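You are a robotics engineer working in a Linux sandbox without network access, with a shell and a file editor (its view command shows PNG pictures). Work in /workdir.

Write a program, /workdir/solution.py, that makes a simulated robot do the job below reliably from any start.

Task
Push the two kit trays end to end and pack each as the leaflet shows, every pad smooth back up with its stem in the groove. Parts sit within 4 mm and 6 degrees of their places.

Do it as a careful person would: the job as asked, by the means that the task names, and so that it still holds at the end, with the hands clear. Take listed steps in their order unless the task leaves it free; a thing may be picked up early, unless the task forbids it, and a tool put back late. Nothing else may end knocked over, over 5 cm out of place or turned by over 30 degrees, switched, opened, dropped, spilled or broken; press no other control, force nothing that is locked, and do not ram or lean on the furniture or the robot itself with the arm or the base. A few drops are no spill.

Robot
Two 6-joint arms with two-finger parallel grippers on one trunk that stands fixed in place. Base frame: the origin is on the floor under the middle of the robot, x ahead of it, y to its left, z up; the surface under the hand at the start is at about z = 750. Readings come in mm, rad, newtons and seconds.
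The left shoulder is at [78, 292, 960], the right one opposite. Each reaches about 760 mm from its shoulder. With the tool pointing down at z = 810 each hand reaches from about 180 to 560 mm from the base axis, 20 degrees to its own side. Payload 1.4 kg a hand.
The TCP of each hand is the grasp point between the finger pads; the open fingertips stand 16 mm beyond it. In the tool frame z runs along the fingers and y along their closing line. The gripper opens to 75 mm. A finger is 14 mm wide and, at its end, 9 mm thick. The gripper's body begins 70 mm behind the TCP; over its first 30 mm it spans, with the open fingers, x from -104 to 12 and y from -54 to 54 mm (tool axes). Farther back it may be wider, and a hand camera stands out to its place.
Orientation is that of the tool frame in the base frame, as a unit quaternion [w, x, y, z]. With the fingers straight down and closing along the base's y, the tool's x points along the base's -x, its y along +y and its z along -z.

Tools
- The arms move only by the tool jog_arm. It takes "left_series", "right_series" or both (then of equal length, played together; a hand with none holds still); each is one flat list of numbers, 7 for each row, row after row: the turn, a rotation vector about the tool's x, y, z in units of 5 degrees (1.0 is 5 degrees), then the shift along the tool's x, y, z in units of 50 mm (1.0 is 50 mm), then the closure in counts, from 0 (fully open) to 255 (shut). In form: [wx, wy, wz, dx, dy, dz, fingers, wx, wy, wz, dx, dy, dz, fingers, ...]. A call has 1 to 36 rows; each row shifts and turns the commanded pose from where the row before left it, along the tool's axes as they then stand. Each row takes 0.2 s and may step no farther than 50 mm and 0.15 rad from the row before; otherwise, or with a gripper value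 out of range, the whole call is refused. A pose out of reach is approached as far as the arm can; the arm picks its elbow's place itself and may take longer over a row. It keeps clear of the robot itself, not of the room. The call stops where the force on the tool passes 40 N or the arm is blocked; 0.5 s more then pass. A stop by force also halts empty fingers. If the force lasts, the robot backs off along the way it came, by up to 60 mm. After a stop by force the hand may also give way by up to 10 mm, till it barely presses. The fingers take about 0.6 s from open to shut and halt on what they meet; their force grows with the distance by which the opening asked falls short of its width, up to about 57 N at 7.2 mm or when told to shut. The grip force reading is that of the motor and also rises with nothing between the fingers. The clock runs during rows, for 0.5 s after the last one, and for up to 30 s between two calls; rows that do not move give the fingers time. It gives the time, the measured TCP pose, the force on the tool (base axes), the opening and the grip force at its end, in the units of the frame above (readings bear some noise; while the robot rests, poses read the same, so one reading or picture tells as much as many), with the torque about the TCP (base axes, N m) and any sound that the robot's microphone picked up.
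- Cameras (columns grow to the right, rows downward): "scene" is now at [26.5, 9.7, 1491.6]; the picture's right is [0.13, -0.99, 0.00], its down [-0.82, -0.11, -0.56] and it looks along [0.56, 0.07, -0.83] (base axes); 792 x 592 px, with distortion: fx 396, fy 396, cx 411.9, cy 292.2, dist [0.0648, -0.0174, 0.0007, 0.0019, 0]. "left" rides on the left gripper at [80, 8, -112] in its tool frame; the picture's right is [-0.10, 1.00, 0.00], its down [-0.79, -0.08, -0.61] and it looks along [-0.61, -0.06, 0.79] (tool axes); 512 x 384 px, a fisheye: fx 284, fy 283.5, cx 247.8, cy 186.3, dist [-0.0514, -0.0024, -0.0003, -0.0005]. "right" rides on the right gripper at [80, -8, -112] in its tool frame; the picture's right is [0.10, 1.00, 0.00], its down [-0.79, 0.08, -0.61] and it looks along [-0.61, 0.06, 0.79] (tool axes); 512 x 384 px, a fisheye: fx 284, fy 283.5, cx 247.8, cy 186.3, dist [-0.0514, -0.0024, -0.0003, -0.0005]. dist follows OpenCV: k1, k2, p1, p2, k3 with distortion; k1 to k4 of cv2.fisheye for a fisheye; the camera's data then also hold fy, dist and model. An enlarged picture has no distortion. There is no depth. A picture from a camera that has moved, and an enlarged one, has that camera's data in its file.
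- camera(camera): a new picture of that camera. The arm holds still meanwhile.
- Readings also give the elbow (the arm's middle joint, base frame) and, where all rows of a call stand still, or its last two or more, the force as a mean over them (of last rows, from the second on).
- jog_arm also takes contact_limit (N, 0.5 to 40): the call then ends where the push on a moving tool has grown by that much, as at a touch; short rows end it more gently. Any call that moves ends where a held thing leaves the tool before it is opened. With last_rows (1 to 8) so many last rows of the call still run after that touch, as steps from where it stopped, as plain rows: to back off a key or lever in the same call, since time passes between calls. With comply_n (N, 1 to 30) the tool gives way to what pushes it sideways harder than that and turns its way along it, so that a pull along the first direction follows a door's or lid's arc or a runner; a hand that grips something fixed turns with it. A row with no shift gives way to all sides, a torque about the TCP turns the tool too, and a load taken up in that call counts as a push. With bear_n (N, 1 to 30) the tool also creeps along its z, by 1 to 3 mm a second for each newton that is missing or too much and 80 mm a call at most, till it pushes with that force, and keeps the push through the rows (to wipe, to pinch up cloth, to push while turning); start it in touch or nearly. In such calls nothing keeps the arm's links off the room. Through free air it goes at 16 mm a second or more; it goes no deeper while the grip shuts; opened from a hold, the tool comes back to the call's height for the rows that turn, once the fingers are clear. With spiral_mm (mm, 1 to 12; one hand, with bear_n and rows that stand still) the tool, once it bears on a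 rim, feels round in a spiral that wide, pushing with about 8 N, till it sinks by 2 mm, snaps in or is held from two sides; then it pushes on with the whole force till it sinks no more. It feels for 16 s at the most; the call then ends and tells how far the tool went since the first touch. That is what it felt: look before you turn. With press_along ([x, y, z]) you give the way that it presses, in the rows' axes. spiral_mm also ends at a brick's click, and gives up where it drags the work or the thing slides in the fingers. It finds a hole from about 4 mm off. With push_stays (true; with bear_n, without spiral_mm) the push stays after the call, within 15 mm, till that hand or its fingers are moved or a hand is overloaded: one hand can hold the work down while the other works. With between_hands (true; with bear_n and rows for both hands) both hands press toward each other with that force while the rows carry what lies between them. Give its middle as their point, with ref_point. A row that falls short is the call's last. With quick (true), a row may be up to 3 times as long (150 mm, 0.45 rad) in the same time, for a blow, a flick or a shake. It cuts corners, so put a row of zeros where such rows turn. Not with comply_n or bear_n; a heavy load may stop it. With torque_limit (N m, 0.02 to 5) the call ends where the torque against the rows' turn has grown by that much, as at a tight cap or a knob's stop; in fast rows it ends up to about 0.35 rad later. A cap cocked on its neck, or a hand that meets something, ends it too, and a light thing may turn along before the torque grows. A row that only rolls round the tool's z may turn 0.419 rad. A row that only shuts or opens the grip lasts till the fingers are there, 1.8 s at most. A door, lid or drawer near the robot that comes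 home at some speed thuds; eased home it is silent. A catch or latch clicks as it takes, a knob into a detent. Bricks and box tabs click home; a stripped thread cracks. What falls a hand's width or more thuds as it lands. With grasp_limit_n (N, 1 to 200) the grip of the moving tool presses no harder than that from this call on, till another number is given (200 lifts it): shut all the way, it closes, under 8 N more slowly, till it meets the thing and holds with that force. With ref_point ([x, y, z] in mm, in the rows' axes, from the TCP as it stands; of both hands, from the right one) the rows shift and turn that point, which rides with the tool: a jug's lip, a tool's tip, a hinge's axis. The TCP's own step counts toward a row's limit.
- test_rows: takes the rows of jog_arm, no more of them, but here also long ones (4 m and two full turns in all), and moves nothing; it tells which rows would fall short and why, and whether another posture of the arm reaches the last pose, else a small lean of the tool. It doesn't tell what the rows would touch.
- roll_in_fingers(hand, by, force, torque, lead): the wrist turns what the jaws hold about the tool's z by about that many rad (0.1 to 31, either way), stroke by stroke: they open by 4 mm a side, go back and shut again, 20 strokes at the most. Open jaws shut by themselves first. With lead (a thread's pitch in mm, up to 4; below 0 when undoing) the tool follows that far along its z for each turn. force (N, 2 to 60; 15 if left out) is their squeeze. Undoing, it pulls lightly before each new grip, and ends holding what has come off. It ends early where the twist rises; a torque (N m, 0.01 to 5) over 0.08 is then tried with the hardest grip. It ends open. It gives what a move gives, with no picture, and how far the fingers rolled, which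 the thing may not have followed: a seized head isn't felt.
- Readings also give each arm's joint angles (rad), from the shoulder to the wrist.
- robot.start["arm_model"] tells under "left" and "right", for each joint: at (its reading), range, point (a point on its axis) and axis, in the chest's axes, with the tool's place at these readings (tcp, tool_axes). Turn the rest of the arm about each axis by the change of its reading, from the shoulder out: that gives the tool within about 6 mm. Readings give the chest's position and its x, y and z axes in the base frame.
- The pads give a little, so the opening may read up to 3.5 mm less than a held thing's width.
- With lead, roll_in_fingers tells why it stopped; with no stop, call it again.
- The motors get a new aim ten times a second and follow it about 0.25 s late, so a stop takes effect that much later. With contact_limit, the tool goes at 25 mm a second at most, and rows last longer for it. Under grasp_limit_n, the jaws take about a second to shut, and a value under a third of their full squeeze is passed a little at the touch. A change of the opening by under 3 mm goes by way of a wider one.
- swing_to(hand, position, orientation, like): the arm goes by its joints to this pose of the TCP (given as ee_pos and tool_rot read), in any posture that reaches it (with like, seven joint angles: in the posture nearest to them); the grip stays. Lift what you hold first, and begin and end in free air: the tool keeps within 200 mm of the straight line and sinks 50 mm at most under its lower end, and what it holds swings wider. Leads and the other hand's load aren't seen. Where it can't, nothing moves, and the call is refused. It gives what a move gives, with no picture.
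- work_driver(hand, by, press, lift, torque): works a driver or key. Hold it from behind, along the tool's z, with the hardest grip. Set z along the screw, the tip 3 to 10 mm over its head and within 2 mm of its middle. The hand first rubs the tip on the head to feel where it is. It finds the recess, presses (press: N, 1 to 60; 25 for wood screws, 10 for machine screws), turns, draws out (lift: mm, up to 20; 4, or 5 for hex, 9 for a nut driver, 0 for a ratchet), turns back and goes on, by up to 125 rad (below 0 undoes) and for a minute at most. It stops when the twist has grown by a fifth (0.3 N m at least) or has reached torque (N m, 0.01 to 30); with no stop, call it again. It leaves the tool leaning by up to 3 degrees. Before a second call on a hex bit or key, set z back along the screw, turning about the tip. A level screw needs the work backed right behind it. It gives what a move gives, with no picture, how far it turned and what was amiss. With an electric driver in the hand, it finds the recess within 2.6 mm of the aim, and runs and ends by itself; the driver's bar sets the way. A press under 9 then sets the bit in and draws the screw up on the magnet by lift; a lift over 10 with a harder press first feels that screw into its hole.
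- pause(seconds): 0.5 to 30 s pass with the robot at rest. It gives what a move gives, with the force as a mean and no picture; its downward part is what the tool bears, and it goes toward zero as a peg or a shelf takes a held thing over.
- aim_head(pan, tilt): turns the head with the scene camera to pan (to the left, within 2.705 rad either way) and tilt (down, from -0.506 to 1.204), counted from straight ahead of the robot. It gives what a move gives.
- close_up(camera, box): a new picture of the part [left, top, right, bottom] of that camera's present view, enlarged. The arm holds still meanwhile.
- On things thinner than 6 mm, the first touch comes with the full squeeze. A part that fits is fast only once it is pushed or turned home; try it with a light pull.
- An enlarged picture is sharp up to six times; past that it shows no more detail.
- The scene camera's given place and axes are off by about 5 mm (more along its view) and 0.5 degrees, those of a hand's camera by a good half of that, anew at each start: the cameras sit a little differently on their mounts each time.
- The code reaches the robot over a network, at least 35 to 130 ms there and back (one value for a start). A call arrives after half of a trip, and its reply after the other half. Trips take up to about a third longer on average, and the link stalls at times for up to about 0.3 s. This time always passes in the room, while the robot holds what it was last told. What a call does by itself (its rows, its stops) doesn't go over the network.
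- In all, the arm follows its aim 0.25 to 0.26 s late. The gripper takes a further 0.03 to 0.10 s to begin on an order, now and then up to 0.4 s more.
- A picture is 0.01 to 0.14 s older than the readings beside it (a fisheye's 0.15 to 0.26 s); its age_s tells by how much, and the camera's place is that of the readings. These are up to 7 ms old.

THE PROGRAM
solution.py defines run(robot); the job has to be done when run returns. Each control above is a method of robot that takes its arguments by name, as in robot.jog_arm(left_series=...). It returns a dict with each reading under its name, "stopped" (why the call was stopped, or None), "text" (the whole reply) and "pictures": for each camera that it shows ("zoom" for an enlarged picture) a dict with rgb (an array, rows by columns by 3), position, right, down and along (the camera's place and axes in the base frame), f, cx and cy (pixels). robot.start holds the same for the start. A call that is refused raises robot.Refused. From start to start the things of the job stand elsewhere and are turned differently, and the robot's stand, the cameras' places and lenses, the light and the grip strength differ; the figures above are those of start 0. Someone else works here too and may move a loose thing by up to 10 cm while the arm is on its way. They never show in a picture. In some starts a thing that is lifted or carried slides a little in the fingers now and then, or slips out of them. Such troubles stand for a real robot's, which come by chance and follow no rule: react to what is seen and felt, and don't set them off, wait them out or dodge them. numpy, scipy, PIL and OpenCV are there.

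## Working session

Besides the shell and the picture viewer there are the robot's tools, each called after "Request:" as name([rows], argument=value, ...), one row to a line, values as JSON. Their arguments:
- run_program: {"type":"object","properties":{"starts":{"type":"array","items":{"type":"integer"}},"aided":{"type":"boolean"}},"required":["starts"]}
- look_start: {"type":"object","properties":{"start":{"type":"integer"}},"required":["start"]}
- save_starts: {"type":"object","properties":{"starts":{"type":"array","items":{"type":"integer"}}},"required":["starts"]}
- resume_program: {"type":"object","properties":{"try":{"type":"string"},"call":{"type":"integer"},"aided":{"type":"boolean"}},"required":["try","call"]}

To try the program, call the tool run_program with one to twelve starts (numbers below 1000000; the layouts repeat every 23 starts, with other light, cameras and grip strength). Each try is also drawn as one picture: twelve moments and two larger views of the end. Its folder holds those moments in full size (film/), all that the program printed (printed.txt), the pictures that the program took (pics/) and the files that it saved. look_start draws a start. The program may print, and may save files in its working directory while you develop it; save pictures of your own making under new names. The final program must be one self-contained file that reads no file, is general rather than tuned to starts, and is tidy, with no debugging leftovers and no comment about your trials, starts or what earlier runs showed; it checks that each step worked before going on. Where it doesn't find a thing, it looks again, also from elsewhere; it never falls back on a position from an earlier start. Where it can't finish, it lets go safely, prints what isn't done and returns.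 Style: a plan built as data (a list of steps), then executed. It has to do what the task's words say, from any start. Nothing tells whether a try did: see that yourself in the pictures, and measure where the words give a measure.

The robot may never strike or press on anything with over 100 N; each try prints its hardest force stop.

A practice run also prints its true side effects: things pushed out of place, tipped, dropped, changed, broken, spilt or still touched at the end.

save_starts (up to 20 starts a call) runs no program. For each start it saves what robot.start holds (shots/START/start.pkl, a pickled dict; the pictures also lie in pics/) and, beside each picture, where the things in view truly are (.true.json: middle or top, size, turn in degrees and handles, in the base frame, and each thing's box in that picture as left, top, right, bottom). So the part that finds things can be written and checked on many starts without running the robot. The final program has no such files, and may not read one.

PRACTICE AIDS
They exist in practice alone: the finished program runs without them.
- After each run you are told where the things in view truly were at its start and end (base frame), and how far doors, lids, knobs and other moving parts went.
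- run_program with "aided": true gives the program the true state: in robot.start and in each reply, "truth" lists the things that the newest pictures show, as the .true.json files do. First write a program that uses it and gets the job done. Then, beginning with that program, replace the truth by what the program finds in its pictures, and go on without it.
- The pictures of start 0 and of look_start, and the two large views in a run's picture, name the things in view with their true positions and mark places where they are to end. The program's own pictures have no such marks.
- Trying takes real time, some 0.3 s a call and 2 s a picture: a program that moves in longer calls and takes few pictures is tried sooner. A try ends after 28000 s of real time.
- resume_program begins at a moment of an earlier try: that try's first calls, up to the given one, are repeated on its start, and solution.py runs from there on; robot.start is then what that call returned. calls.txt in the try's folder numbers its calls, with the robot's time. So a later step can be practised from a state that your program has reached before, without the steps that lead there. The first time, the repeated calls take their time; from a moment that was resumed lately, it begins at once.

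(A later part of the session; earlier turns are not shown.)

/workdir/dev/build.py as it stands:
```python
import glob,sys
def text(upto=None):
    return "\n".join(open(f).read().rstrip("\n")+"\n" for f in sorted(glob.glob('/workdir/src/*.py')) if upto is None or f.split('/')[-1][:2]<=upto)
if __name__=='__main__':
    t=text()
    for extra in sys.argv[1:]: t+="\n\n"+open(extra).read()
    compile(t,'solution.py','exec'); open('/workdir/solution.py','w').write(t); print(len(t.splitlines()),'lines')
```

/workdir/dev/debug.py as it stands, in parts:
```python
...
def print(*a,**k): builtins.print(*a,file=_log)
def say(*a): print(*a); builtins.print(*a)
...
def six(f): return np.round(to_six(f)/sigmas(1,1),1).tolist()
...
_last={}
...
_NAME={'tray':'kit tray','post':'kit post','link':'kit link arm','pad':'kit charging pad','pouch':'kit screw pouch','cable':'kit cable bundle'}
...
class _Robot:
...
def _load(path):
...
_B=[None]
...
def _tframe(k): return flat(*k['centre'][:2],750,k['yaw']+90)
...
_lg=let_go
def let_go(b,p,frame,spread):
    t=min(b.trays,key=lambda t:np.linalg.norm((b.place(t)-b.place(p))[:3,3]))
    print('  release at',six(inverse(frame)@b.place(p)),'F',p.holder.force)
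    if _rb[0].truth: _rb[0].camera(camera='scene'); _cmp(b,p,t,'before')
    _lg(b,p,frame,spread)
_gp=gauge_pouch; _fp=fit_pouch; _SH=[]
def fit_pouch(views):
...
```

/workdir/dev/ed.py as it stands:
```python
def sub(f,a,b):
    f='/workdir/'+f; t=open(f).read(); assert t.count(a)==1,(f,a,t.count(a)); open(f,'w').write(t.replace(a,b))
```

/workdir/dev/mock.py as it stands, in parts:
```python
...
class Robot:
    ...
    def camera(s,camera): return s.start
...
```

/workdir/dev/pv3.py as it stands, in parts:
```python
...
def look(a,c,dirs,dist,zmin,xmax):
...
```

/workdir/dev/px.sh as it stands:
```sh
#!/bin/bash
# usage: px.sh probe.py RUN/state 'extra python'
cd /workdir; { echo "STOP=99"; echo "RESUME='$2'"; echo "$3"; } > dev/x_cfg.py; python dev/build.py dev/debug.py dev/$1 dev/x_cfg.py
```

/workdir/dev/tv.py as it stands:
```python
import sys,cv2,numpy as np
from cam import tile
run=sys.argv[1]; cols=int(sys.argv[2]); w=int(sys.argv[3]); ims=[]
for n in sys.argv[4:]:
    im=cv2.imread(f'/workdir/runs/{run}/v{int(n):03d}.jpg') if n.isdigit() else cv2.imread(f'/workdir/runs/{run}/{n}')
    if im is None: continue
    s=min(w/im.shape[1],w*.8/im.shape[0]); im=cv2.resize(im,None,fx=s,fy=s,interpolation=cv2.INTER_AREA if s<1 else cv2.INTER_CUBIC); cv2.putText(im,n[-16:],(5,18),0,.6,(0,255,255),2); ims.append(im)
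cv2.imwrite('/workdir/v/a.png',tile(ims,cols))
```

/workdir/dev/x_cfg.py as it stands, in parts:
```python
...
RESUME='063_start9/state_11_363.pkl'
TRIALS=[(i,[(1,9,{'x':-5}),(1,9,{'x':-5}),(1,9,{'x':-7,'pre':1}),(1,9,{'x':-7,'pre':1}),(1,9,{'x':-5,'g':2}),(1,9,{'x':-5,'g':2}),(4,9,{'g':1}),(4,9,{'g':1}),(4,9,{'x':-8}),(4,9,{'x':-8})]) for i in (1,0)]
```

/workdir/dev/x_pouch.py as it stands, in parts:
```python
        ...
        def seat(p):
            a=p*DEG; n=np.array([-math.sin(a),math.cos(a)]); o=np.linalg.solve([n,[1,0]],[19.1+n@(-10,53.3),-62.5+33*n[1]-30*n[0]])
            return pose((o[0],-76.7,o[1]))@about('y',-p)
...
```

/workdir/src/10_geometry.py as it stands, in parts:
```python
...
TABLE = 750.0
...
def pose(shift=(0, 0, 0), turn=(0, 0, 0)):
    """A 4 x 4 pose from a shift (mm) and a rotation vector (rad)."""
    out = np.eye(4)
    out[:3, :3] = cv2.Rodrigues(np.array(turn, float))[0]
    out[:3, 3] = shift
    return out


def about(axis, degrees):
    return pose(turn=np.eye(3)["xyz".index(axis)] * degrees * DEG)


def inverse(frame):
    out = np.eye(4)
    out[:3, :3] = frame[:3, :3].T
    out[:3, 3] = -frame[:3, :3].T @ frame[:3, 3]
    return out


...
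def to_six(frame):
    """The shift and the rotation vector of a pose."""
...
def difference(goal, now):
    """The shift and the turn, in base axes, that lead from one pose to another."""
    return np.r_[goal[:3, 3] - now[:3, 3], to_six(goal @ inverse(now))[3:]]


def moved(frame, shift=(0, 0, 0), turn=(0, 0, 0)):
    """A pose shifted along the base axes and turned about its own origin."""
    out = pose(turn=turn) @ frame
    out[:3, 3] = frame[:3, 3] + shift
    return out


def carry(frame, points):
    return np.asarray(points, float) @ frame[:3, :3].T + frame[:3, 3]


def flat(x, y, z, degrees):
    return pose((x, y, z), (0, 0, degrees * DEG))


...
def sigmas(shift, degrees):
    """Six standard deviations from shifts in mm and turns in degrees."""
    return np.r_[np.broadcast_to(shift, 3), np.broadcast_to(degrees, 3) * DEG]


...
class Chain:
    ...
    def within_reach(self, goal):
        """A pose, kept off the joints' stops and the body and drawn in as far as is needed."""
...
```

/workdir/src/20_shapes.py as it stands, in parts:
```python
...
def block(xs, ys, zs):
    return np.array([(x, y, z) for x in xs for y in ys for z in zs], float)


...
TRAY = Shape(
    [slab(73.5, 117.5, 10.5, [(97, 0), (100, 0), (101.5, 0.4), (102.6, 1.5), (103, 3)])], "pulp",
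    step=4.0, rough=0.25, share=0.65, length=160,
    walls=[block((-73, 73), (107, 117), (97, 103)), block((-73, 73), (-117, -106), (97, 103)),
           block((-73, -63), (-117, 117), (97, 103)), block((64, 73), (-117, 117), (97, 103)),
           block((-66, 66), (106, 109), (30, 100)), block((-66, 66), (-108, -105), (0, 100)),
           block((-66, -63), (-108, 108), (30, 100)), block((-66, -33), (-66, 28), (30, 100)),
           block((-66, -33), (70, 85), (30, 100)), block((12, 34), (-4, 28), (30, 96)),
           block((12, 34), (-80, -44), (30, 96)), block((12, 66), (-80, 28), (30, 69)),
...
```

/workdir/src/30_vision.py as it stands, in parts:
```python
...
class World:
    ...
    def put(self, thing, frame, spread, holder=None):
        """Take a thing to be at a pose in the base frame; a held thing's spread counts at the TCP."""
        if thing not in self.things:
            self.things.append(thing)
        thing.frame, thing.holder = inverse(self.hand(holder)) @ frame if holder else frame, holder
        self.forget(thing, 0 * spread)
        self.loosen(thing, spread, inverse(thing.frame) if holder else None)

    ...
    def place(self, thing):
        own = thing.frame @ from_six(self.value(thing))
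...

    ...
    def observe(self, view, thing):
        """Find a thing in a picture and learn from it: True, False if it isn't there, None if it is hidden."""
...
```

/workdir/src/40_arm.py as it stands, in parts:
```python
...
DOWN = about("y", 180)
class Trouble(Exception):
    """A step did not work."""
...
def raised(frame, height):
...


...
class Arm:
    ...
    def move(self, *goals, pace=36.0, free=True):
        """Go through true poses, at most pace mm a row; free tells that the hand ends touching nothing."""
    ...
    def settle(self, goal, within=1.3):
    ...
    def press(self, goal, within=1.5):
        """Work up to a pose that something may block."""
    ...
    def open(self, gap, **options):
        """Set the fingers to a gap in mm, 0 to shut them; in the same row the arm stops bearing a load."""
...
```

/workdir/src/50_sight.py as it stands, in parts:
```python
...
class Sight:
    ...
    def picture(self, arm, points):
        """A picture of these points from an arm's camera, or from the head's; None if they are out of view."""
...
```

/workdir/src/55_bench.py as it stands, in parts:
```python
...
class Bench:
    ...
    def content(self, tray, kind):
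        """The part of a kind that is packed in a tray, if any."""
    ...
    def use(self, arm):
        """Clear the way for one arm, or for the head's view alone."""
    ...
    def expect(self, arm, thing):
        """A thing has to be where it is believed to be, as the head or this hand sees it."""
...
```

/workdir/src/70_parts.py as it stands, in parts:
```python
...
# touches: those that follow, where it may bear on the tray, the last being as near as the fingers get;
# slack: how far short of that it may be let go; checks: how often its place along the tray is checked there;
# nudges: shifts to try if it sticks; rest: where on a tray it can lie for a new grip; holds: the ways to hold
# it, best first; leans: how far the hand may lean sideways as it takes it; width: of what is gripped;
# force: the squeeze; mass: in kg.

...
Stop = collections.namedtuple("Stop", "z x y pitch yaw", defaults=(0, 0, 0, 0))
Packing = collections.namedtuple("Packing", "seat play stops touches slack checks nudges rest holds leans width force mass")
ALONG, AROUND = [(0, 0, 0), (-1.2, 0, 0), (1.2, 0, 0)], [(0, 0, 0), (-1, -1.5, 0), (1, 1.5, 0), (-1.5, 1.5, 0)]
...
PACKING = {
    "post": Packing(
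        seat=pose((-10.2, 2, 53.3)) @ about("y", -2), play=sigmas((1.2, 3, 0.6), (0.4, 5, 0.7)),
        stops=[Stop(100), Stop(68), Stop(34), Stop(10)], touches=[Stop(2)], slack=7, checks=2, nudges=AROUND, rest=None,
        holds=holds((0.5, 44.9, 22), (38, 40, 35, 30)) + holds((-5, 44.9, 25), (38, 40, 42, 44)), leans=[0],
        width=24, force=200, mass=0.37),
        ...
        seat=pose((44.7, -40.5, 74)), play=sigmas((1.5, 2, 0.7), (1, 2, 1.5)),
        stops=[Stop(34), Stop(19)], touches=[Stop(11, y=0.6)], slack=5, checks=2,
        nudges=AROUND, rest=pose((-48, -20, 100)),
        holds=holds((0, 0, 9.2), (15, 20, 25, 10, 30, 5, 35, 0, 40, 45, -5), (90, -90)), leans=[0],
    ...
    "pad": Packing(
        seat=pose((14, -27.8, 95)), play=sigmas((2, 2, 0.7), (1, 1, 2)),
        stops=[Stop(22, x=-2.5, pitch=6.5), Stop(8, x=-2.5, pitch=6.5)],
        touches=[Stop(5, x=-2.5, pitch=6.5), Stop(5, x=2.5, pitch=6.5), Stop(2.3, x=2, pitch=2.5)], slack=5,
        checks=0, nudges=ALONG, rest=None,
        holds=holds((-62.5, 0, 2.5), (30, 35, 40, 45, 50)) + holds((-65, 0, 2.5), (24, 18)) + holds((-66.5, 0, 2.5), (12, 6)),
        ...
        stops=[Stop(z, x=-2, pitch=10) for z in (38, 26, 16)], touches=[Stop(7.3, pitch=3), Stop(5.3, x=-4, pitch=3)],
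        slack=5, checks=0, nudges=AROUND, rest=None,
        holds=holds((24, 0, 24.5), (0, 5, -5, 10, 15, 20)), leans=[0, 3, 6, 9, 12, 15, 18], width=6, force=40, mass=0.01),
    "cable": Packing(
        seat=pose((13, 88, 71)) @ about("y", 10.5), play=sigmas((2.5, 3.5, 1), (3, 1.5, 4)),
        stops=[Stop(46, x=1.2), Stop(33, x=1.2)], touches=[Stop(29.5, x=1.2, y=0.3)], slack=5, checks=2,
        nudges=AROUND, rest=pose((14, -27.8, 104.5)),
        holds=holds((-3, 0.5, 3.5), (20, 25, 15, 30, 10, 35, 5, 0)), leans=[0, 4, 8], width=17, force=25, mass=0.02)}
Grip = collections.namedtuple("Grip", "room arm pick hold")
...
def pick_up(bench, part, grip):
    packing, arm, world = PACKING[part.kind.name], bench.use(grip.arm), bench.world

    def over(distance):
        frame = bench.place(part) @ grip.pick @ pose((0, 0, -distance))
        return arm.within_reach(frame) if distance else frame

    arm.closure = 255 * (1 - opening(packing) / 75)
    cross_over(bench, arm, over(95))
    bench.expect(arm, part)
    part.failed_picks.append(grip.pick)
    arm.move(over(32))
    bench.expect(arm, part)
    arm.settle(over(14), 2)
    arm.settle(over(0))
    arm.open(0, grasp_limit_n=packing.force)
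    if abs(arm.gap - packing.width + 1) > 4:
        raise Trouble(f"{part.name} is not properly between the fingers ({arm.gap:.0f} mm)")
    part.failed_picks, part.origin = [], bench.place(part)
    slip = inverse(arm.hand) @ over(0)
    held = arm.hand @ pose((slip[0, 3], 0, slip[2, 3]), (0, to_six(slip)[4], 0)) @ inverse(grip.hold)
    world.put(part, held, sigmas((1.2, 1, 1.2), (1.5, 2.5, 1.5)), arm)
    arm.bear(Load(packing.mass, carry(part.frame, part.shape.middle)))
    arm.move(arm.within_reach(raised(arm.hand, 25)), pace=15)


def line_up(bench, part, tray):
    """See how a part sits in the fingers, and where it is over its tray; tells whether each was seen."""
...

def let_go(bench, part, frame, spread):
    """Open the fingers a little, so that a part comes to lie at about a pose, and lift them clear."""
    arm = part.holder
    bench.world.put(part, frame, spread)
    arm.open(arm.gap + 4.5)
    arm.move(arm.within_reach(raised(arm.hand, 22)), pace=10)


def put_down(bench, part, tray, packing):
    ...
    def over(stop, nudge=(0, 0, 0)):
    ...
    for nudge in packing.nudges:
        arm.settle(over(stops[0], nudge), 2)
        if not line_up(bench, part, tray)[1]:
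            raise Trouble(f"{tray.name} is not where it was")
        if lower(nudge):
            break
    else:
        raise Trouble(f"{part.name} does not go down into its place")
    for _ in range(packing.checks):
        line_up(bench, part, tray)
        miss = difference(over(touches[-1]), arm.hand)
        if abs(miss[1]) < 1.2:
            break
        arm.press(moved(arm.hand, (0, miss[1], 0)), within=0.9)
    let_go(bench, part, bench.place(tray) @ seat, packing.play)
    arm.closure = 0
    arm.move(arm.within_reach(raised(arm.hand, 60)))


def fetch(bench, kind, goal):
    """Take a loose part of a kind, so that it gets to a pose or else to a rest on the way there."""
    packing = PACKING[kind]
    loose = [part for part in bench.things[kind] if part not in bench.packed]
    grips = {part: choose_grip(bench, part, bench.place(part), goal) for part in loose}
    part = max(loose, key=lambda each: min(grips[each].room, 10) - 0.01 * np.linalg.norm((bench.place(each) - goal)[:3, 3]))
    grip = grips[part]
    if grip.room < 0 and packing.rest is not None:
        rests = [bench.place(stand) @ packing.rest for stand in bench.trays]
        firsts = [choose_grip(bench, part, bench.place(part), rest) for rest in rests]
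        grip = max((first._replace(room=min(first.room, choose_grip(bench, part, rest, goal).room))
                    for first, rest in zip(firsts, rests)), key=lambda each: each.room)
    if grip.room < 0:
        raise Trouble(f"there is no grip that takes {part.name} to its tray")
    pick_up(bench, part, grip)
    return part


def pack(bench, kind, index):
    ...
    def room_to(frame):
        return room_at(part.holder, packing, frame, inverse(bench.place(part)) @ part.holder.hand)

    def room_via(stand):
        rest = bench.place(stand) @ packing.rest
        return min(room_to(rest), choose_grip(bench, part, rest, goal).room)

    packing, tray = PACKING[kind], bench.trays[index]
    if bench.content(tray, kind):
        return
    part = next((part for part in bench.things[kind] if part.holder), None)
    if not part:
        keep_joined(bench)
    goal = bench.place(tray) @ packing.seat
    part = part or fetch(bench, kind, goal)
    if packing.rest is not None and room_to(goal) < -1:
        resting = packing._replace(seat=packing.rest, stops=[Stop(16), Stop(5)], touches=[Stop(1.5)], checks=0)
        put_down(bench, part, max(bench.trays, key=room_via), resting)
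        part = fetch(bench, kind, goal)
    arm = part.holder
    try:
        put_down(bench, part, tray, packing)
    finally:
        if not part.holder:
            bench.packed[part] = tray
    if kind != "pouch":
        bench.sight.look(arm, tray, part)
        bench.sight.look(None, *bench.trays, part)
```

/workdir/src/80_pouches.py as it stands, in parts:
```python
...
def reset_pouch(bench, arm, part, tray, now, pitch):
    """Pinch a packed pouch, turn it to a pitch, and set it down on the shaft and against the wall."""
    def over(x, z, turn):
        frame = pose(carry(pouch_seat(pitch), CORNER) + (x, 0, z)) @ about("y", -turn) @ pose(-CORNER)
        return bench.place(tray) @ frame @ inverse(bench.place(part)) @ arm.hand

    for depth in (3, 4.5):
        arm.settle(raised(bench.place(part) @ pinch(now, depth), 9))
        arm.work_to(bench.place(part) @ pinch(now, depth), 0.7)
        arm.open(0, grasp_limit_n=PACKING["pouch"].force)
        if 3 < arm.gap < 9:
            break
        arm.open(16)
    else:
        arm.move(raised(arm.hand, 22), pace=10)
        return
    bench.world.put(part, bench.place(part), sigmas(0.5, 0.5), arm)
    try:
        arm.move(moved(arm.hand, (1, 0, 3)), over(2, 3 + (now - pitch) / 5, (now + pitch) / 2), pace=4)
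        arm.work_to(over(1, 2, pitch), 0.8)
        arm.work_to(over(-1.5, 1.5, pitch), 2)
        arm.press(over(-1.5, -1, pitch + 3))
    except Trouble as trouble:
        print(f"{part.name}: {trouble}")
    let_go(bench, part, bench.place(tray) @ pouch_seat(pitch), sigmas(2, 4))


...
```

```bash
cd /workdir; grep -A14 Traceback runs/063_start22/log.txt | cut -c1-160 | tail -12; grep -n "^pack\|^stra\|^chec" runs/063_start22/log.txt | cut -c1-140 | head -14; sed -n '/def within_reach/,/^$/p;/def from_body/,/^$/p;/def posture/,/^$/p' src/10_geometry.py; nproc
```

```text
         ~~~~~^^^^^^^
  File "solution.py", line 1880, in _run2
    else: _run(r)
          ~~~~^^^
  File "solution.py", line 1725, in run
    if not perform(bench, step):
           ~~~~~~~^^^^^^^^^^^^^
  File "solution.py", line 1858, in perform
    ok=_perform(bench,step) if RETRY else _once(bench,step)
       ~~~~~~~~^^^^^^^^^^^^
  File "solution.py", line 1694, in perform
    recover(bench)
238:pack a link into the left tray: the left arm was stopped (stopped in row 10 (left hand): the held thing left the tool; the commanded pos
249:pack a link into the left tray: the right arm can't reach there
258:pack a link into the left tray: the right arm can't reach there
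268:pack a link into the left tray: the right arm can't reach there
277:pack a link into the left tray: the right arm can't reach there
362:pack a pad into the left tray: pad 2 does not go down into its place
    def posture(self, goal):
        """Joint angles with the elbow up for a pose, and the reach (mm) that is left to spare."""
        wrist, pointing = carry(goal, (-44, 0, -166)) - self.points[0], goal[:3, 2]
        swing = math.atan2(wrist[1], wrist[0])
        outward, sideways = carry(about("z", -swing / DEG), pointing)[:2]
        pitch = math.atan2(outward, -pointing[2])
        reach = math.hypot(wrist[0], wrist[1]) - 20 - 74 * math.sin(pitch)
        rise = wrist[2] - 41 + 74 * math.cos(pitch)
        span = math.hypot(reach, rise)
        bend = math.acos(np.clip((264 ** 2 + 252.2 ** 2 - span ** 2) / (2 * 264 * 252.2), -1, 1))
        upper = math.atan2(reach, rise) - math.asin(252.2 * math.sin(bend) / min(span, 516.2))
        lower = upper + math.pi - bend
        mirror = np.sign(self.axes[0, 2])
        angles = np.array([mirror * swing, upper, math.pi + 0.24 - bend, math.pi - 0.24 - pitch - lower,
                           math.pi / 2 - mirror * math.asin(sideways), 0.0])
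        tool, _, axes = self.links(angles)
        angles[5] = heading(inverse(tool) @ goal) * DEG * np.sign(axes[5] @ tool[:3, 2])
        to_stops = np.minimum(angles - self.range[:, 0], self.range[:, 1] - angles).min()
        return angles, min(516 - span, 200 * to_stops)

    def from_body(self, goal):
        """How far (mm) the hand's camera stays from the robot's trunk and from its own shoulder."""
        x, y, z = camera = carry(goal, (80, 0, -112))
        return min(max(x - 192, z - 873, abs(y) - 450), math.hypot(*(camera - self.points[0])[:2]) - 80)

    def within_reach(self, goal):
        """A pose, kept off the joints' stops and the body and drawn in as far as is needed."""
        for _ in range(25):
            angles, spare = self.posture(goal)
            allowed = np.clip(angles, *(self.range + (0.04, -0.04)).T)
            outward = (goal[:3, 3] - self.points[0]) * (1, 1, 0)
            outward /= np.linalg.norm(outward)
            if spare < 5 and (allowed != angles).any():
                goal = moved(goal, turn=difference(self.forward(allowed), self.forward(angles))[3:])
            elif spare < 5:
                goal = moved(goal, -6 * outward)
            elif self.from_body(goal) < 5:
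                goal = moved(goal, 5 * outward + (0, 0, 3))
            else:
                break
        return goal
2
```

```bash
cd /workdir; grep -A30 Traceback runs/063_start22/log.txt | cut -c1-160 | tail -14; sed -n 355,372p runs/063_start22/log.txt | cut -c1-150
```

```text
    follow_trays(bench)
    ~~~~~~~~~~~~^^^^^^^
  File "solution.py", line 1206, in follow_trays
    bench.world.put(part, bench.place(tray) @ PACKING[part.kind.name].seat, sigmas(2, 3))
                          ~~~~~~~~~~~^^^^^^
  File "solution.py", line 1046, in place
    return self.world.place(thing)
           ~~~~~~~~~~~~~~~~^^^^^^^
  File "solution.py", line 638, in place
    own = thing.frame @ from_six(self.value(thing))
          ^^^^^^^^^^^
AttributeError: 'NoneType' object has no attribute 'frame'

CRASH AttributeError("'NoneType' object has no attribute 'frame'")
  v136 l pad 2: True 0.69/0.84 L186 d=[-0.4, -0.4, 3.1, -1.0, -2.6, 0.1]
  v136 l tray 1: True 0.87 L624 d=[0.2, 1.5, -0.3, 0.1, 0.1, 0.2]
  v137 s pad 2: None 0.00 L0 d=[0.0, 0.0, 0.0, 0.0, 0.0, 0.0]
  v137 s tray 1: True 0.86 L444 d=[-0.0, -0.0, -0.0, 0.0, -0.0, 0.0]
    belief pad true [  0.5 -28.  126. ] belief err [-0.1 -0.4 -0.5] yaw -91.0 tilt 4 z [117. 136.]
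  settle l x1 [-0.2, -0.2, 0.7, -0.3, -0.2, 0.1]
  settle l x5 [7.0, -4.4, 4.6, -1.2, -1.8, 0.2]
pack a pad into the left tray: pad 2 does not go down into its place
  v138 s tray 2: True 0.86 L752 d=[0.0, 0.0, -0.0, 0.0, 0.0, 0.0]
  v138 s tray 1: True 0.90 L752 d=[-0.0, -0.0, -0.0, -0.0, 0.0, 0.0]
  v139 s pad 1: True 0.94 L387 d=[0.0, 0.0, -0.1, 0.0, -0.0, 0.0]
  v140 s cable 1: True 0.68 L284 d=[0.0, 0.0, 0.0, -0.0, 0.0, -0.0]
  v140 s cable 2: True 0.68 L284 d=[-0.0, 0.0, 0.0, -0.1, -0.0, -0.0]
  v141 s pouch 1: True 0.99 L82 d=[-0.0, 0.1, -0.0, 0.3, 0.0, 0.0]
  v141 s pouch 2: True 0.96 L81 d=[-0.0, 0.1, 0.0, 0.3, 0.0, 0.0]
Traceback (most recent call last):
  File "solution.py", line 1870, in run
    try: _run2(robot)
```

```bash
cd /workdir; awk '/^== 3 /,/^== 4 /' runs/063_start11/log.txt | tail -9 | cut -c1-150; awk '/^== 7 /,/^== 8 /' runs/063_start11/log.txt | tail -8 | cut -c1-150;  awk '/^== 7 /,/^== 8 /' runs/063_start1/log.txt | tail -8 | cut -c1-150; ls runs/063_start11/*.pkl | sed 's/.*state_//' | tr '\n' ' '
```

```text
  open 29: gap 29.5 force 0.0 hand moved [2.3, -1.4, 0.6, -0.4, -0.7, -0.0]
  v62 l tray 2: True 0.50/0.66 L516 d=[-2.1, -0.5, 1.4, -0.5, 0.1, 0.4]
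  v62 l post 1: True 0.50/0.51 L399 d=[0.9, 1.0, 0.5, -0.2, -0.7, -0.9]
  v63 s tray 1: True 0.89 L752 d=[0.0, -0.0, -0.0, 0.0, 0.0, 0.0]
  v63 s tray 2: True 0.89 L500 d=[0.0, 0.0, -0.0, -0.0, -0.0, 0.0]
  v63 s post 1: True 0.16/0.71 L312 d=[-3.4, -0.7, 0.6, 0.3, -0.1, -0.3]
 PACKED post 1 off [-2.3, 0.5, 1.0, 0.1, -0.8, -1.2] tray [400.1, 73.6, 749.9, 0.0, 0.2, -0.1]
    packed post true [-4.   1.9 56. ] belief err [-1.1  0.4 -0.4] yaw -180.0 tilt 90 z [  4. 108.]
== 4 pack a post into the right tray call 135 t 161 real 314 ROW [ 0.1 -0.2 -0.4]
  v104 l tray 2: True 0.84 L672 d=[4.0, -0.0, -0.7, -0.1, -0.2, -0.0]
  v104 l pad 2: True 0.67/0.71 L240 d=[-0.6, 1.1, 0.1, 0.5, 0.1, 0.7]
  v105 s tray 1: True 0.89 L752 d=[0.0, -0.0, -0.0, 0.0, 0.0, -0.0]
  v105 s tray 2: True 0.46/0.85 L520 d=[0.2, 0.0, -0.0, 0.0, 0.0, -0.0]
  v105 s pad 2: None 0.00 L0 d=[0.0, 0.0, 0.0, 0.0, 0.0, 0.0]
 PACKED pad 2 off [-0.7, 1.1, 0.1, 0.5, -0.0, 0.7] tray [400.7, 73.0, 750.3, -0.0, 0.4, -0.7]
    packed pad true [  4.4 -24.9 103. ] belief err [-2.2 -2.  -3.9] yaw -90.0 tilt 3 z [ 95. 110.]
== 8 pack a pad into the right tray call 293 t 349 real 732 ROW [-1.1 -0.1 -0.3]
  v107 l tray 1: True 0.94 L752 d=[2.0, -0.8, 0.3, -0.1, -0.2, 0.1]
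  v107 l pad 1: True 0.59/0.69 L252 d=[0.3, 1.6, 1.2, -0.3, -0.2, -0.9]
  v108 s tray 2: True 0.90 L752 d=[0.1, -0.0, -0.0, -0.0, 0.0, 0.0]
  v108 s tray 1: True 0.51/0.87 L460 d=[0.1, 0.0, -0.0, -0.0, 0.0, 0.0]
  v108 s pad 1: None 0.00 L0 d=[0.0, 0.0, 0.0, 0.0, 0.0, 0.0]
 PACKED pad 1 off [0.3, 1.6, 1.2, -0.2, -0.2, -0.8] tray [385.0, 129.5, 749.7, -0.0, 0.1, -0.3]
    packed pad true [  6. -26. 103.] belief err [-2.7 -0.1 -2.9] yaw -91.0 tilt 3 z [ 95. 110.]
== 8 pack a pad into the right tray call 284 t 339 real 685 ROW [-0.8  0.2 -0. ]
0_0.pkl 10_356.pkl 11_381.pkl 12_432.pkl 13_440.pkl 14_491.pkl 15_545.pkl 16_639.pkl 17_776.pkl 1_41.pkl 2_42.pkl 3_106.pkl 4_135.pkl 5_164.pkl 6_208.pkl 7_264.pkl 8_293.pkl 9_324.pkl 
```

```bash
cd /workdir; cp -r src src_bak_2; cat dev/ed.py; cd dev; python - <<'E'
from ed import sub
P='src/70_parts.py'
sub('src/10_geometry.py','for _ in range(25):\n            angles, spare','for _ in range(60):\n            angles, spare')
sub(P,'''# slack: how far short of that it may be let go; checks: how often its place along the tray is checked there;
# nudges: shifts to try if it sticks; rest: where on a tray it can lie for a new grip; holds: the ways to hold
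# it, best first; leans: how far the hand may lean sideways as it takes it; width: of what is gripped;
# force: the squeeze; mass: in kg.''','''# slack: how far short of that it may be let go; trim: the axes along which it is set right there after a last look;
# nudges: shifts to try if it sticks; shake: how far the opened fingers move sideways to shake it home;
# limits: how far from its seat it may be seen to lie; spot: where a fingertip can press on it;
# rest: where on a tray it can lie for a new grip; holds: the ways to hold it, best first;
# leans: how far the hand may lean sideways as it takes it; width: of what is gripped; force: the squeeze; mass: in kg.''')
sub(P,'"seat play stops touches slack checks nudges rest holds leans width force mass")','\n                                 "seat play stops touches slack trim nudges shake limits spot rest holds leans width force mass")')
sub(P,'''        stops=[Stop(100), Stop(68), Stop(34), Stop(10)], touches=[Stop(2)], slack=7, checks=2, nudges=AROUND, rest=None,
''','''        stops=[Stop(100), Stop(68), Stop(34), Stop(10, x=-1)], touches=[Stop(0.8, x=-2.5)], slack=8, trim=(0, 1, 1),
        nudges=AROUND, shake=0, limits=sigmas((7, 4.5, 4), 6), spot=(54.1, 44.9, 42.9), rest=None,
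''')
sub(P,'''touches=[Stop(11, y=0.6)], slack=5, checks=2,
        nudges=AROUND, rest=pose((-48, -20, 100)),''','''touches=[Stop(11, y=-0.5)], slack=5, trim=(0, 1, 0),
        nudges=AROUND, shake=0, limits=sigmas((5, 4.5, 6), 6), spot=(0, 0, 14.2), rest=pose((-48, -20, 102)),''')
sub(P,'''        seat=pose((14, -27.8, 95)), play=sigmas((2, 2, 0.7), (1, 1, 2)),
        stops=[Stop(22, x=-2.5, pitch=6.5), Stop(8, x=-2.5, pitch=6.5)],
        touches=[Stop(5, x=-2.5, pitch=6.5), Stop(5, x=2.5, pitch=6.5), Stop(2.3, x=2, pitch=2.5)], slack=5,
        checks=0, nudges=ALONG, rest=None,''','''        seat=pose((14, -27.8, 95)), play=sigmas((2, 2, 2.5), 2),
        stops=[Stop(22, x=-2.5, y=-2, pitch=6.5), Stop(8, x=-2.5, y=-2, pitch=6.5)],
        touches=[Stop(4.5, x=-2.5, y=-2, pitch=6.5), Stop(4.5, x=-2, y=-0.3, pitch=6.5), Stop(4.5, x=2, y=-0.3, pitch=6.5),
                 Stop(2.3, x=1.5, y=-0.3, pitch=3.2)], slack=5, trim=None,
        nudges=ALONG, shake=5, limits=sigmas((4.5, 3.5, 2.3), (2.2, 2.2, 4)), spot=(0, 0, 8), rest=None,''')
sub(P,'''        slack=5, checks=0, nudges=AROUND, rest=None,
        holds=holds((24''','''        slack=5, trim=None, nudges=AROUND, shake=0, limits=None, spot=None, rest=None,
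        holds=holds((24''')
sub(P,'''        stops=[Stop(46, x=1.2), Stop(33, x=1.2)], touches=[Stop(29.5, x=1.2, y=0.3)], slack=5, checks=2,
        nudges=AROUND, rest=pose((14, -27.8, 104.5)),
        holds=holds((-3, 0.5, 3.5),''','''        stops=[Stop(47, x=1), Stop(34, x=1)], touches=[Stop(30.5, x=1)], slack=5, trim=(0, 1, 0),
        nudges=AROUND, shake=0, limits=sigmas((8, 3, 7), (10, 6, 3.7)), spot=(-24, 2.5, 15), rest=pose((14, -27.8, 103)),
        holds=holds((-3, 0.5, 2.4),''')
sub(P,'''    arm.move(over(32))
    bench.expect(arm, part)
    arm.settle(over(14), 2)
    arm.settle(over(0))
    arm.open(0, grasp_limit_n=packing.force)
    if abs(arm.gap - packing.width + 1) > 4:
        raise Trouble(f"{part.name} is not properly between the fingers ({arm.gap:.0f} mm)")
''','''    arm.move(over(32))
    bench.expect(arm, part)
    arm.settle(over(14), 2)
    arm.settle(over(0))
    before = arm.hand
    arm.open(0, grasp_limit_n=packing.force)
    if abs(arm.gap - packing.width + 1) > 4 or (arm.hand - before)[2, 3] > 2.7:
        raise Trouble(f"{part.name} is not properly between the fingers ({arm.gap:.0f} mm)")
''')
sub(P,'''def let_go(bench, part, frame, spread):
    """Open the fingers a little, so that a part comes to lie at about a pose, and lift them clear."""
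    arm = part.holder
    bench.world.put(part, frame, spread)
    arm.open(arm.gap + 4.5)
''','''def let_go(bench, part, frame, spread, shake=0):
    """Open the fingers a little, so that a part comes to lie at about a pose, and lift them clear."""
    arm = part.holder
    bench.world.put(part, frame, spread)
    arm.open(arm.gap + 4.5)
    middle = arm.hand
    for side in (-1, 1, 0) if shake else ():
        arm.move(moved(middle, (0, side * shake, 0.5)), pace=5, free=False)
''')
sub(P,'''    for _ in range(packing.checks):
        line_up(bench, part, tray)
        miss = difference(over(touches[-1]), arm.hand)
        if abs(miss[1]) < 1.2:
            break
        arm.press(moved(arm.hand, (0, miss[1], 0)), within=0.9)
    let_go(bench, part, bench.place(tray) @ seat, packing.play)
''','''    for _ in range(2 if packing.trim else 0):
        line_up(bench, part, tray)
        miss = difference(over(touches[-1]), arm.hand)[:3] * packing.trim
        if np.abs(miss).max() < 1.2:
            break
        arm.press(moved(arm.hand, miss), within=0.9)
    let_go(bench, part, bench.place(tray) @ seat, packing.play, packing.shake)
''')
sub(P,'''touches=[Stop(1.5)], checks=0)''','''touches=[Stop(1.5)], trim=None)''')
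sub(P,'''    if bench.content(tray, kind):
        return
    part = next(''','''    if bench.content(tray, kind):
        return bed_in(bench, bench.arms[index], bench.content(tray, kind), tray)
    part = next(''')
sub(P,'''    if kind != "pouch":
        bench.sight.look(arm, tray, part)
        bench.sight.look(None, *bench.trays, part)''','''    bed_in(bench, arm, part, tray)''')
sub(P,'''def fetch(bench, kind, goal):''','''def misfit(bench, arm, part, tray):
    """How far a packed part is seen to lie from its seat, as a share of its limits."""
    packing, seen = PACKING[part.kind.name], []
    outward = 1 if arm is bench.left else -1
    for aside in (0, 70 * outward):
        spot = carry(bench.place(tray) @ packing.seat, packing.spot)
        arm.move(arm.within_reach(pose((*spot[:2] + (-10, aside), TABLE + 180)) @ about("y", -15) @ DOWN))
        view = bench.sight.picture(arm, carry(bench.place(tray), TRAY.points))
        if not bench.world.observe(view, tray):
            raise Trouble(f"{tray.name} is not where it was")
        if not any(seen):
            bench.world.put(part, bench.place(tray) @ packing.seat, packing.play)
        seen.append(bench.world.observe(view, part))
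    seen.append(bench.sight.look(None, *bench.trays, part)[-1])
    offsets = to_six(inverse(bench.place(tray) @ packing.seat) @ bench.place(part))
    return np.abs(offsets / packing.limits).max() if any(seen) else math.inf


def coax(bench, arm, part, tray, drag=True):
    """Press the shut fingertips lightly on a packed part, and drag it towards its seat."""
    packing = PACKING[part.kind.name]
    here, there = (carry(frame, packing.spot) for frame in (bench.place(part), bench.place(tray) @ packing.seat))
    way = (there - here) * (0.3, 1, 0) * drag
    start = pose(here) @ about("y", -10) @ DOWN @ pose((-4, 0, -16))
    arm.closure = 255
    arm.move(arm.within_reach(raised(start, 40)))
    arm.settle(raised(start, 9), 2)
    arm.move(raised(start, -6), pace=5, free=False)
    if drag:
        arm.move(moved(start, way + 3 * way / (np.linalg.norm(way) + 0.3) - (0, 0, 6)), pace=3, free=False)
    arm.move(raised(arm.hand, 20), arm.within_reach(raised(arm.hand, 55)), pace=15)
    arm.closure = 0


def bed_in(bench, arm, part, tray):
    """Make sure that a packed part lies in its seat."""
    if PACKING[part.kind.name].limits is None:
        return
    bench.use(arm)
    for _ in range(4):
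        if misfit(bench, arm, part, tray) < 1:
            return
        coax(bench, arm, part, tray)
    raise Trouble(f"{part.name} does not lie in its place")


def fetch(bench, kind, goal):''')
sub('src/80_pouches.py','over(2, 3 + (now - pitch) / 5,','over(2, 5 + (now - pitch) / 5,')
sub('dev/debug.py','def let_go(b,p,frame,spread):','def let_go(b,p,frame,spread,*a):')
sub('dev/debug.py','    _lg(b,p,frame,spread)\n','''    _lg(b,p,frame,spread,*a)
_mf=misfit
def misfit(b,arm,p,t):
    o=_mf(b,arm,p,t); print(' MISFIT %s %.2f'%(p.kind.name,o),six(inverse(b.place(t)@PACKING[p.kind.name].seat)@b.place(p)),_tr(b,p.kind.name,t)); return o
_GOAL={'post':(-2,2.3,55),'link':(44.7,-40.5,82),'pad':(3.7,-27.8,99),'pouch':(-27.3,-76.7,84.5),'cable':(16,88,77)}
def _tr(b,kind,tray):
    r=_rb[0]
    if not r.truth: return ''
    T=r.truth; tp=b.place(tray); K=[t for t in T if t['name']=='kit tray']
    if not K: return 'no tray'
    k=min(K,key=lambda t:np.linalg.norm(np.subtract(t['centre'],tp[:3,3])))
    ps=[(carry(inverse(_tframe(k)),t['centre'])-_GOAL[kind],t) for t in T if t['name']==_NAME[kind]]
    if not ps: return 'hidden'
    c,t=min(ps,key=lambda p:np.linalg.norm(p[0]))
    return 'true %.0f,%.0f,%.0f e%.0f y%.0f'%(*c,np.ptp(t['foot_top_z']),(t['yaw']-k['yaw']+45)%90-45)
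''')
E
cat > x_mend.py <<'E'
def _run2(robot):
    r=_rb[0]=_Robot(robot); b=_B[0]=_load('/workdir/runs/'+RESUME); r.camera(camera='scene')
    for kind,index,side,n in TRIALS:
        arm,tray=b.use(b.arms[side]),b.trays[index]; part=b.content(tray,kind)
        try:
            arm.closure=0
            for i in range(n+1):
                o=misfit(b,arm,part,tray); say(kind,index,'%.2f'%o,six(inverse(b.place(tray)@PACKING[kind].seat)@b.place(part)),_tr(b,kind,tray),'tray',np.array(six(b.place(tray)))[[0,1,5]])
                if i<n: coax(b,arm,part,tray)
        except Trouble as e: say(e)
    b.use(None)
E
cd ..; dev/px.sh x_mend.py 063_start11/state_9_324.pkl "TRIALS=[('pad',0,1,0),('pad',1,1,2),('post',1,1,0),('post',0,0,0),('link',0,0,0)]"
```

```text
def sub(f,a,b):
    f='/workdir/'+f; t=open(f).read(); assert t.count(a)==1,(f,a,t.count(a)); open(f,'w').write(t.replace(a,b))
2059 lines
```

Request:
resume_program(try="063_start11", call=324, aided=true)

```text
start 11: the program ran to its end; ended at 441 s after 43 calls; force stops 0; side effects: none; picture: runs/066_start11/film.png
truly, at the start (base frame, mm): kit post middle [568.0, -1.0, 804.0], turned 0.0 degrees; kit link arm middle [328.0, -499.0, 764.0], turned -97.0 degrees; kit charging pad middle [363.0, 253.0, 788.0], turned -88.0 degrees; kit screw pouch middle [531.0, -532.0, 771.0], turned -99.0 degrees; kit cable bundle middle [425.0, -515.0, 764.0], turned -101.0 degrees; kit tray middle [393.0, -259.0, 801.0], turned -91.0 degrees; kit post middle [568.0, -246.0, 804.0], turned 0.0 degrees; kit link arm middle [376.0, -506.0, 764.0], turned -100.0 degrees; kit charging pad middle [508.0, 252.0, 788.0], turned -93.0 degrees; kit screw pouch middle [580.0, -540.0, 771.0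], turned -99.0 degrees; kit cable bundle middle [480.0, -524.0, 764.0], turned -98.0 degrees; kit tray middle [388.0, 30.0, 801.0], turned -90.0 degrees; pad rest middle [436.0, 253.0, 767.0], turned -91.0 degrees; small parts board middle [447.0, -518.0, 759.0], turned -99.0 degrees
truly, at the end (base frame, mm): kit post middle [395.0, 72.0, 805.0], turned -1.0 degrees; kit link arm middle [431.0, -208.0, 833.0], turned -89.0 degrees; kit charging pad middle [402.0, 43.0, 849.0], turned -90.0 degrees; kit screw pouch middle [531.0, -532.0, 771.0], turned -99.0 degrees; kit cable bundle middle [425.0, -515.0, 764.0], turned -101.0 degrees; kit tray middle [388.0, -166.0, 801.0], turned -91.0 degrees; kit post middle [386.0, -164.0, 805.0], turned -2.0 degrees; kit link arm middle [443.0, 27.0, 832.0], turned -90.0 degrees; kit charging pad middle [391.0, -194.0, 849.0], turned -91.0 degrees; kit screw pouch middle [580.0, -540.0, 771.0], turned -99.0 degrees; kit cable bundle middle [480.0, -524.0, 764.0], turned -98.0 degrees; kit tray middle [398.0, 69.0, 801.0], turned -90.0 degrees; small parts board middle [447.0, -518.0, 759.0], turned -99.0 degrees
the left arm can't reach there
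pad 1 3.40 [7.6, 1.6, 1.8, -1.4, 7.5, -0.2] true -1,3,4 e16 y0 tray [400.8  72.5  -0.8]
pad 1 0.83 [0.6, 0.9, 1.8, 0.4, 1.8, 0.6] true 0,2,4 e16 y0 tray [401.1  72.3  -0.9]
pad 1 0.21 [0.5, 0.7, 0.1, 0.2, -0.1, 0.3] true 0,2,0 e8 y0 tray [401.3  72.   -0.9]
post 1 0.28 [-1.9, 0.6, 0.4, 0.5, 1.7, -0.9] true -1,1,0 e95 y-1 tray [402.   71.7  -1.1]
post 0 0.38 [-0.6, 0.4, -0.2, -0.0, 2.3, -0.4] true -0,-0,0 e95 y-1 tray [ 394.6 -164.7   -1.5]
link 0 inf [0.5, 0.4, 0.0, 0.0, -0.0, 0.2] true -1,-1,1 e20 y2 tray [ 394.2 -164.9   -1.7]
```

```bash
cd /workdir; grep -n "v[0-9]* \|MISFIT" runs/066_start11/log.txt | cut -c1-120 | head -24; python dev/tv.py 066_start11 3 520 1 2 3 4 5 6
```

```text
2:  v1 l tray 2: True 0.92 L524 d=[5.0, 1.4, -1.6, 0.0, -0.5, 0.3]
3:  v1 l pad 2: True 0.71/0.69 L216 d=[0.3, 1.6, 1.4, 0.7, 1.0, 0.8]
4:  v2 l tray 2: True 0.94 L568 d=[1.5, 0.2, -1.5, 0.2, 0.1, 0.3]
5:  v2 l pad 2: True 0.85 L198 d=[-0.4, -0.4, 0.8, 0.0, 0.6, 0.2]
6:  v3 s tray 1: True 0.87 L752 d=[0.0, -0.0, -0.0, -0.0, 0.0, 0.0]
7:  v3 s tray 2: True 0.37/0.78 L604 d=[0.2, -0.1, -0.0, -0.0, -0.0, 0.0]
8:  v3 s pad 2: True 0.63/0.76 L216 d=[8.1, 0.1, -0.3, -1.9, 5.9, -1.1]
9: MISFIT pad 3.40 [7.6, 1.6, 1.8, -1.4, 7.5, -0.2] true -1,3,4 e16 y0
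12:  v4 l tray 2: True 0.95 L520 d=[2.0, -0.2, -0.8, -0.0, -0.1, 0.2]
13:  v4 l pad 2: True 0.77/0.74 L192 d=[0.5, 0.9, 1.0, 0.6, 0.9, 0.4]
14:  v5 l tray 2: True 0.94 L572 d=[1.8, 1.0, -1.3, 0.2, -0.0, 0.2]
15:  v5 l pad 2: True 0.80 L195 d=[0.4, -0.1, 0.7, -0.2, 1.0, 0.3]
16:  v6 s tray 1: True 0.86 L752 d=[0.0, -0.0, -0.0, 0.0, 0.0, 0.0]
17:  v6 s tray 2: True 0.38/0.80 L608 d=[0.2, -0.1, -0.0, -0.0, -0.0, 0.0]
18:  v6 s pad 2: False 0.60/0.55 L156 d=[0.0, 0.3, 0.0, -0.1, 0.1, -0.1]
19: MISFIT pad 0.83 [0.6, 0.9, 1.8, 0.4, 1.8, 0.6] true 0,2,4 e16 y0
22:  v7 l tray 2: True 0.95 L516 d=[2.1, -0.8, -0.4, -0.1, -0.2, 0.1]
23:  v7 l pad 2: False 0.60/0.64 L159 d=[1.1, 0.5, -0.1, 0.3, 0.4, -0.2]
24:  v8 l tray 2: True 0.97 L576 d=[1.3, 0.1, 0.2, -0.1, 0.0, 0.3]
25:  v8 l pad 2: True 0.77/0.78 L153 d=[0.7, 0.7, -0.0, 0.1, 0.0, 0.2]
26:  v9 s tray 1: True 0.86 L752 d=[0.0, -0.0, -0.0, 0.0, 0.0, 0.0]
27:  v9 s tray 2: True 0.40/0.79 L600 d=[0.2, -0.1, -0.0, -0.0, -0.0, 0.0]
28:  v9 s pad 2: False 0.56/0.54 L150 d=[-0.5, 0.1, 0.3, 0.2, -0.2, 0.2]
29: MISFIT pad 0.21 [0.5, 0.7, 0.1, 0.2, -0.1, 0.3] true 0,2,0 e8 y0
```

View /workdir/v/a.png

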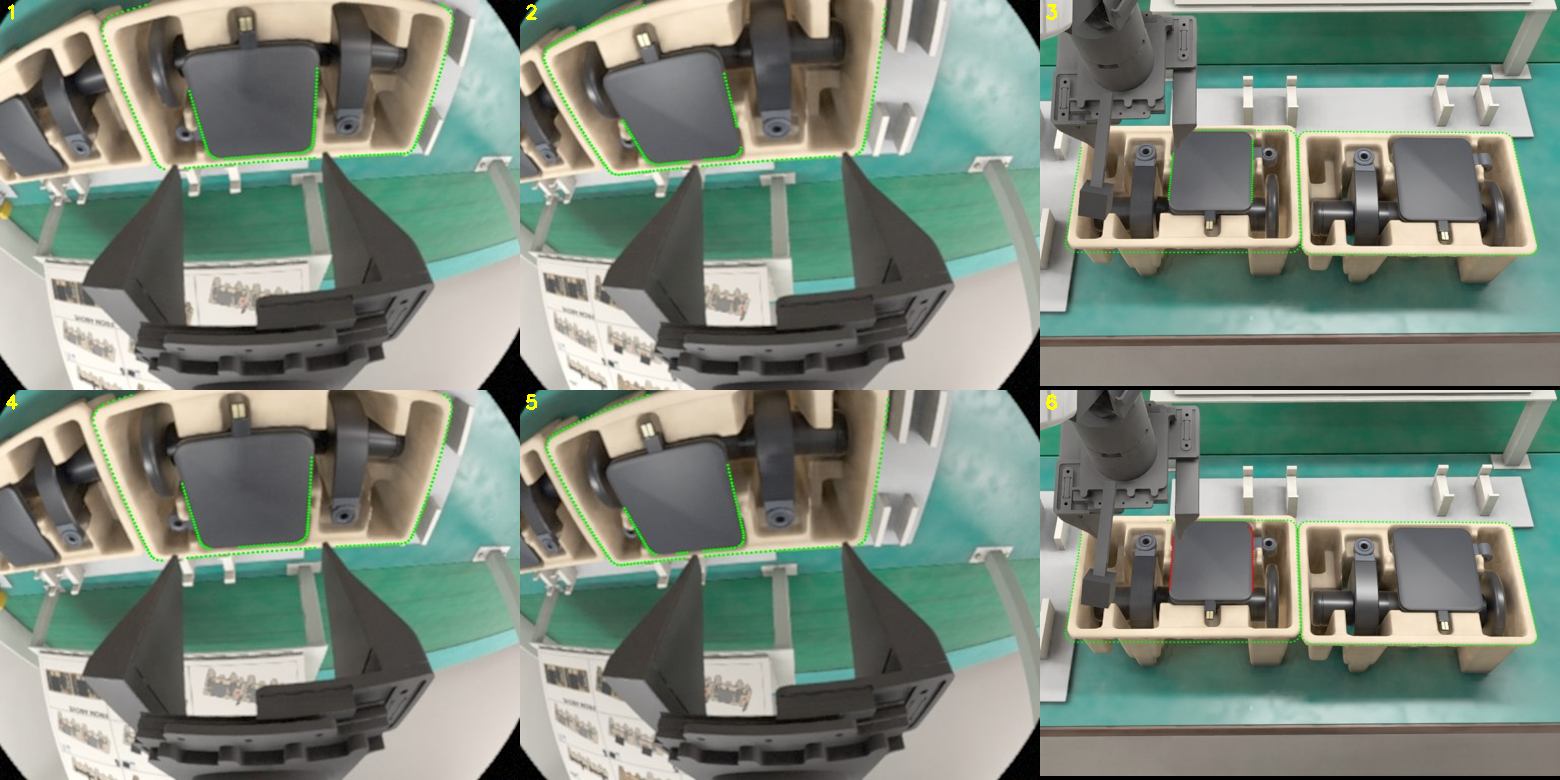

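```bash
cd /workdir/dev; python - <<'E'
from ed import sub
sub('src/20_shapes.py','''block((-66, -63), (-108, 108), (30, 100)), block((-66, -33), (-66, 28), (30, 100)),
''','''block((-66, -63), (-108, 108), (30, 100)), block((-66, -33), (-66, 28), (30, 93)),
           block((-66, -39), (-66, -35), (93, 101)), block((-66, -39), (-21, 28), (93, 101)),
''')
E
cat > x_look.py <<'E'
def _run2(robot):
    r=_rb[0]=_Robot(robot); b=_B[0]=_load('/workdir/runs/'+RESUME); r.camera(camera='scene')
    for kind,index,views in TRIALS:
        arm,tray=b.arms[index],b.trays[index]; part=b.content(tray,kind); P=PACKING[kind]; outward=2*index-1; V=[]
        b.use(None); b.sight.look(None,*b.trays)
        for v in views:
            if v is None: b.use(None); a=None
            else:
                x,aside,z,tilt,roll=v; a=b.use(arm); arm.closure=0
                spot=carry(b.place(tray)@P.seat,(0,0,0))
                arm.move(arm.within_reach(flat(spot[0]+x,spot[1]+aside*outward,TABLE+z,roll*outward)@about('y',-tilt)@DOWN))
            view=b.sight.picture(a,carry(b.place(tray),TRAY.points)); b.world.observe(view,tray)
            keep=b.world.mean.copy(),b.world.cov.copy()
            b.world.put(part,b.place(tray)@P.seat,P.play); o=b.world.observe(view,part)
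            say(kind,index,v,o,'%.2f L%.0f'%(_last['fits'][-1].share,_last['fits'][-1].length),six(inverse(b.place(tray)@P.seat)@b.place(part)),_tr(b,kind,tray))
            b.world.mean,b.world.cov=keep
    b.use(None)
E
cd ..; dev/px.sh x_look.py 063_start11/state_9_324.pkl "V=[None,(0,0,165,-12,0),(0,60,165,-12,0),(-50,0,165,0,0),(-30,30,150,0,70),(-30,-30,150,0,-60)]; TRIALS=[('pad',1,V),('pad',0,V)]"
```

```text
2066 lines
```

Request:
resume_program(try="063_start11", call=324, aided=true)

```text
start 11: the program ran to its end; ended at 459 s after 31 calls; force stops 0; side effects: none; picture: runs/067_start11/film.png
truly, at the start (base frame, mm): kit post middle [568.0, -1.0, 804.0], turned 0.0 degrees; kit link arm middle [328.0, -499.0, 764.0], turned -97.0 degrees; kit charging pad middle [363.0, 253.0, 788.0], turned -88.0 degrees; kit screw pouch middle [531.0, -532.0, 771.0], turned -99.0 degrees; kit cable bundle middle [425.0, -515.0, 764.0], turned -101.0 degrees; kit tray middle [393.0, -259.0, 801.0], turned -91.0 degrees; kit post middle [568.0, -246.0, 804.0], turned 0.0 degrees; kit link arm middle [376.0, -506.0, 764.0], turned -100.0 degrees; kit charging pad middle [508.0, 252.0, 788.0], turned -93.0 degrees; kit screw pouch middle [580.0, -540.0, 771.0], turned -99.0 degrees; kit cable bundle middle [480.0, -524.0, 764.0], turned -98.0 degrees; kit tray middle [388.0, 30.0, 801.0], turned -90.0 degrees; pad rest middle [436.0, 253.0, 767.0], turned -91.0 degrees; small parts board middle [447.0, -518.0, 759.0], turned -99.0 degrees
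truly, at the end (base frame, mm): kit post middle [395.0, 72.0, 805.0], turned -1.0 degrees; kit link arm middle [431.0, -208.0, 833.0], turned -89.0 degrees; kit charging pad middle [401.0, 44.0, 853.0], turned -90.0 degrees; kit screw pouch middle [531.0, -532.0, 771.0], turned -99.0 degrees; kit cable bundle middle [425.0, -515.0, 764.0], turned -101.0 degrees; kit tray middle [388.0, -166.0, 801.0], turned -91.0 degrees; kit post middle [386.0, -164.0, 805.0], turned -2.0 degrees; kit link arm middle [442.0, 27.0, 832.0], turned -90.0 degrees; kit charging pad middle [391.0, -194.0, 849.0], turned -91.0 degrees; kit screw pouch middle [580.0, -540.0, 771.0], turned -99.0 degrees; kit cable bundle middle [480.0, -524.0, 764.0], turned -98.0 degrees; kit tray middle [398.0, 69.0, 801.0], turned -90.0 degrees; small parts board middle [447.0, -518.0, 759.0], turned -99.0 degrees
pad 1 None False 0.64 L252 [0.0, 0.0, 0.0, 0.0, 0.0, 0.0] true -1,3,4 e16 y0
pad 1 (0, 0, 165, -12, 0) True 0.68 L195 [-0.5, 1.1, 2.0, 0.7, 1.3, 0.2] true -1,3,4 e16 y0
pad 1 (0, 60, 165, -12, 0) False 0.51 L153 [0.0, 0.0, 0.0, 0.0, 0.0, 0.0] true -1,3,4 e16 y0
pad 1 (-50, 0, 165, 0, 0) True 0.67 L234 [-0.2, 1.2, 0.9, 0.9, 0.4, 0.4] true -1,3,4 e16 y0
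pad 1 (-30, 30, 150, 0, 70) True 0.72 L129 [0.7, 1.7, 0.8, 1.4, 1.0, -0.2] true -1,3,4 e16 y0
pad 1 (-30, -30, 150, 0, -60) False 0.64 L177 [0.0, 0.0, 0.0, 0.0, 0.0, 0.0] true -1,3,4 e16 y0
pad 0 None True 0.85 L138 [1.2, 0.3, -0.1, 1.7, -0.7, -0.6] true -0,-0,0 e8 y0
pad 0 (0, 0, 165, -12, 0) True 0.69 L306 [-0.6, 2.6, 6.9, -0.6, -2.1, -0.5] true -0,-0,0 e8 y0
pad 0 (0, 60, 165, -12, 0) True 0.71 L225 [-0.2, -0.3, 1.0, 0.2, -1.0, -0.4] true -0,-0,0 e8 y0
pad 0 (-50, 0, 165, 0, 0) True 0.72 L228 [0.3, -0.3, 0.3, 0.7, -0.1, 0.0] true -0,-0,0 e8 y0
pad 0 (-30, 30, 150, 0, 70) True 0.67 L249 [0.3, 1.3, 3.5, 0.4, -2.6, 0.1] true -0,-0,0 e8 y0
pad 0 (-30, -30, 150, 0, -60) True 0.77 L183 [0.2, 0.0, 0.5, 1.4, -0.5, -0.1] true -0,-0,0 e8 y0
```

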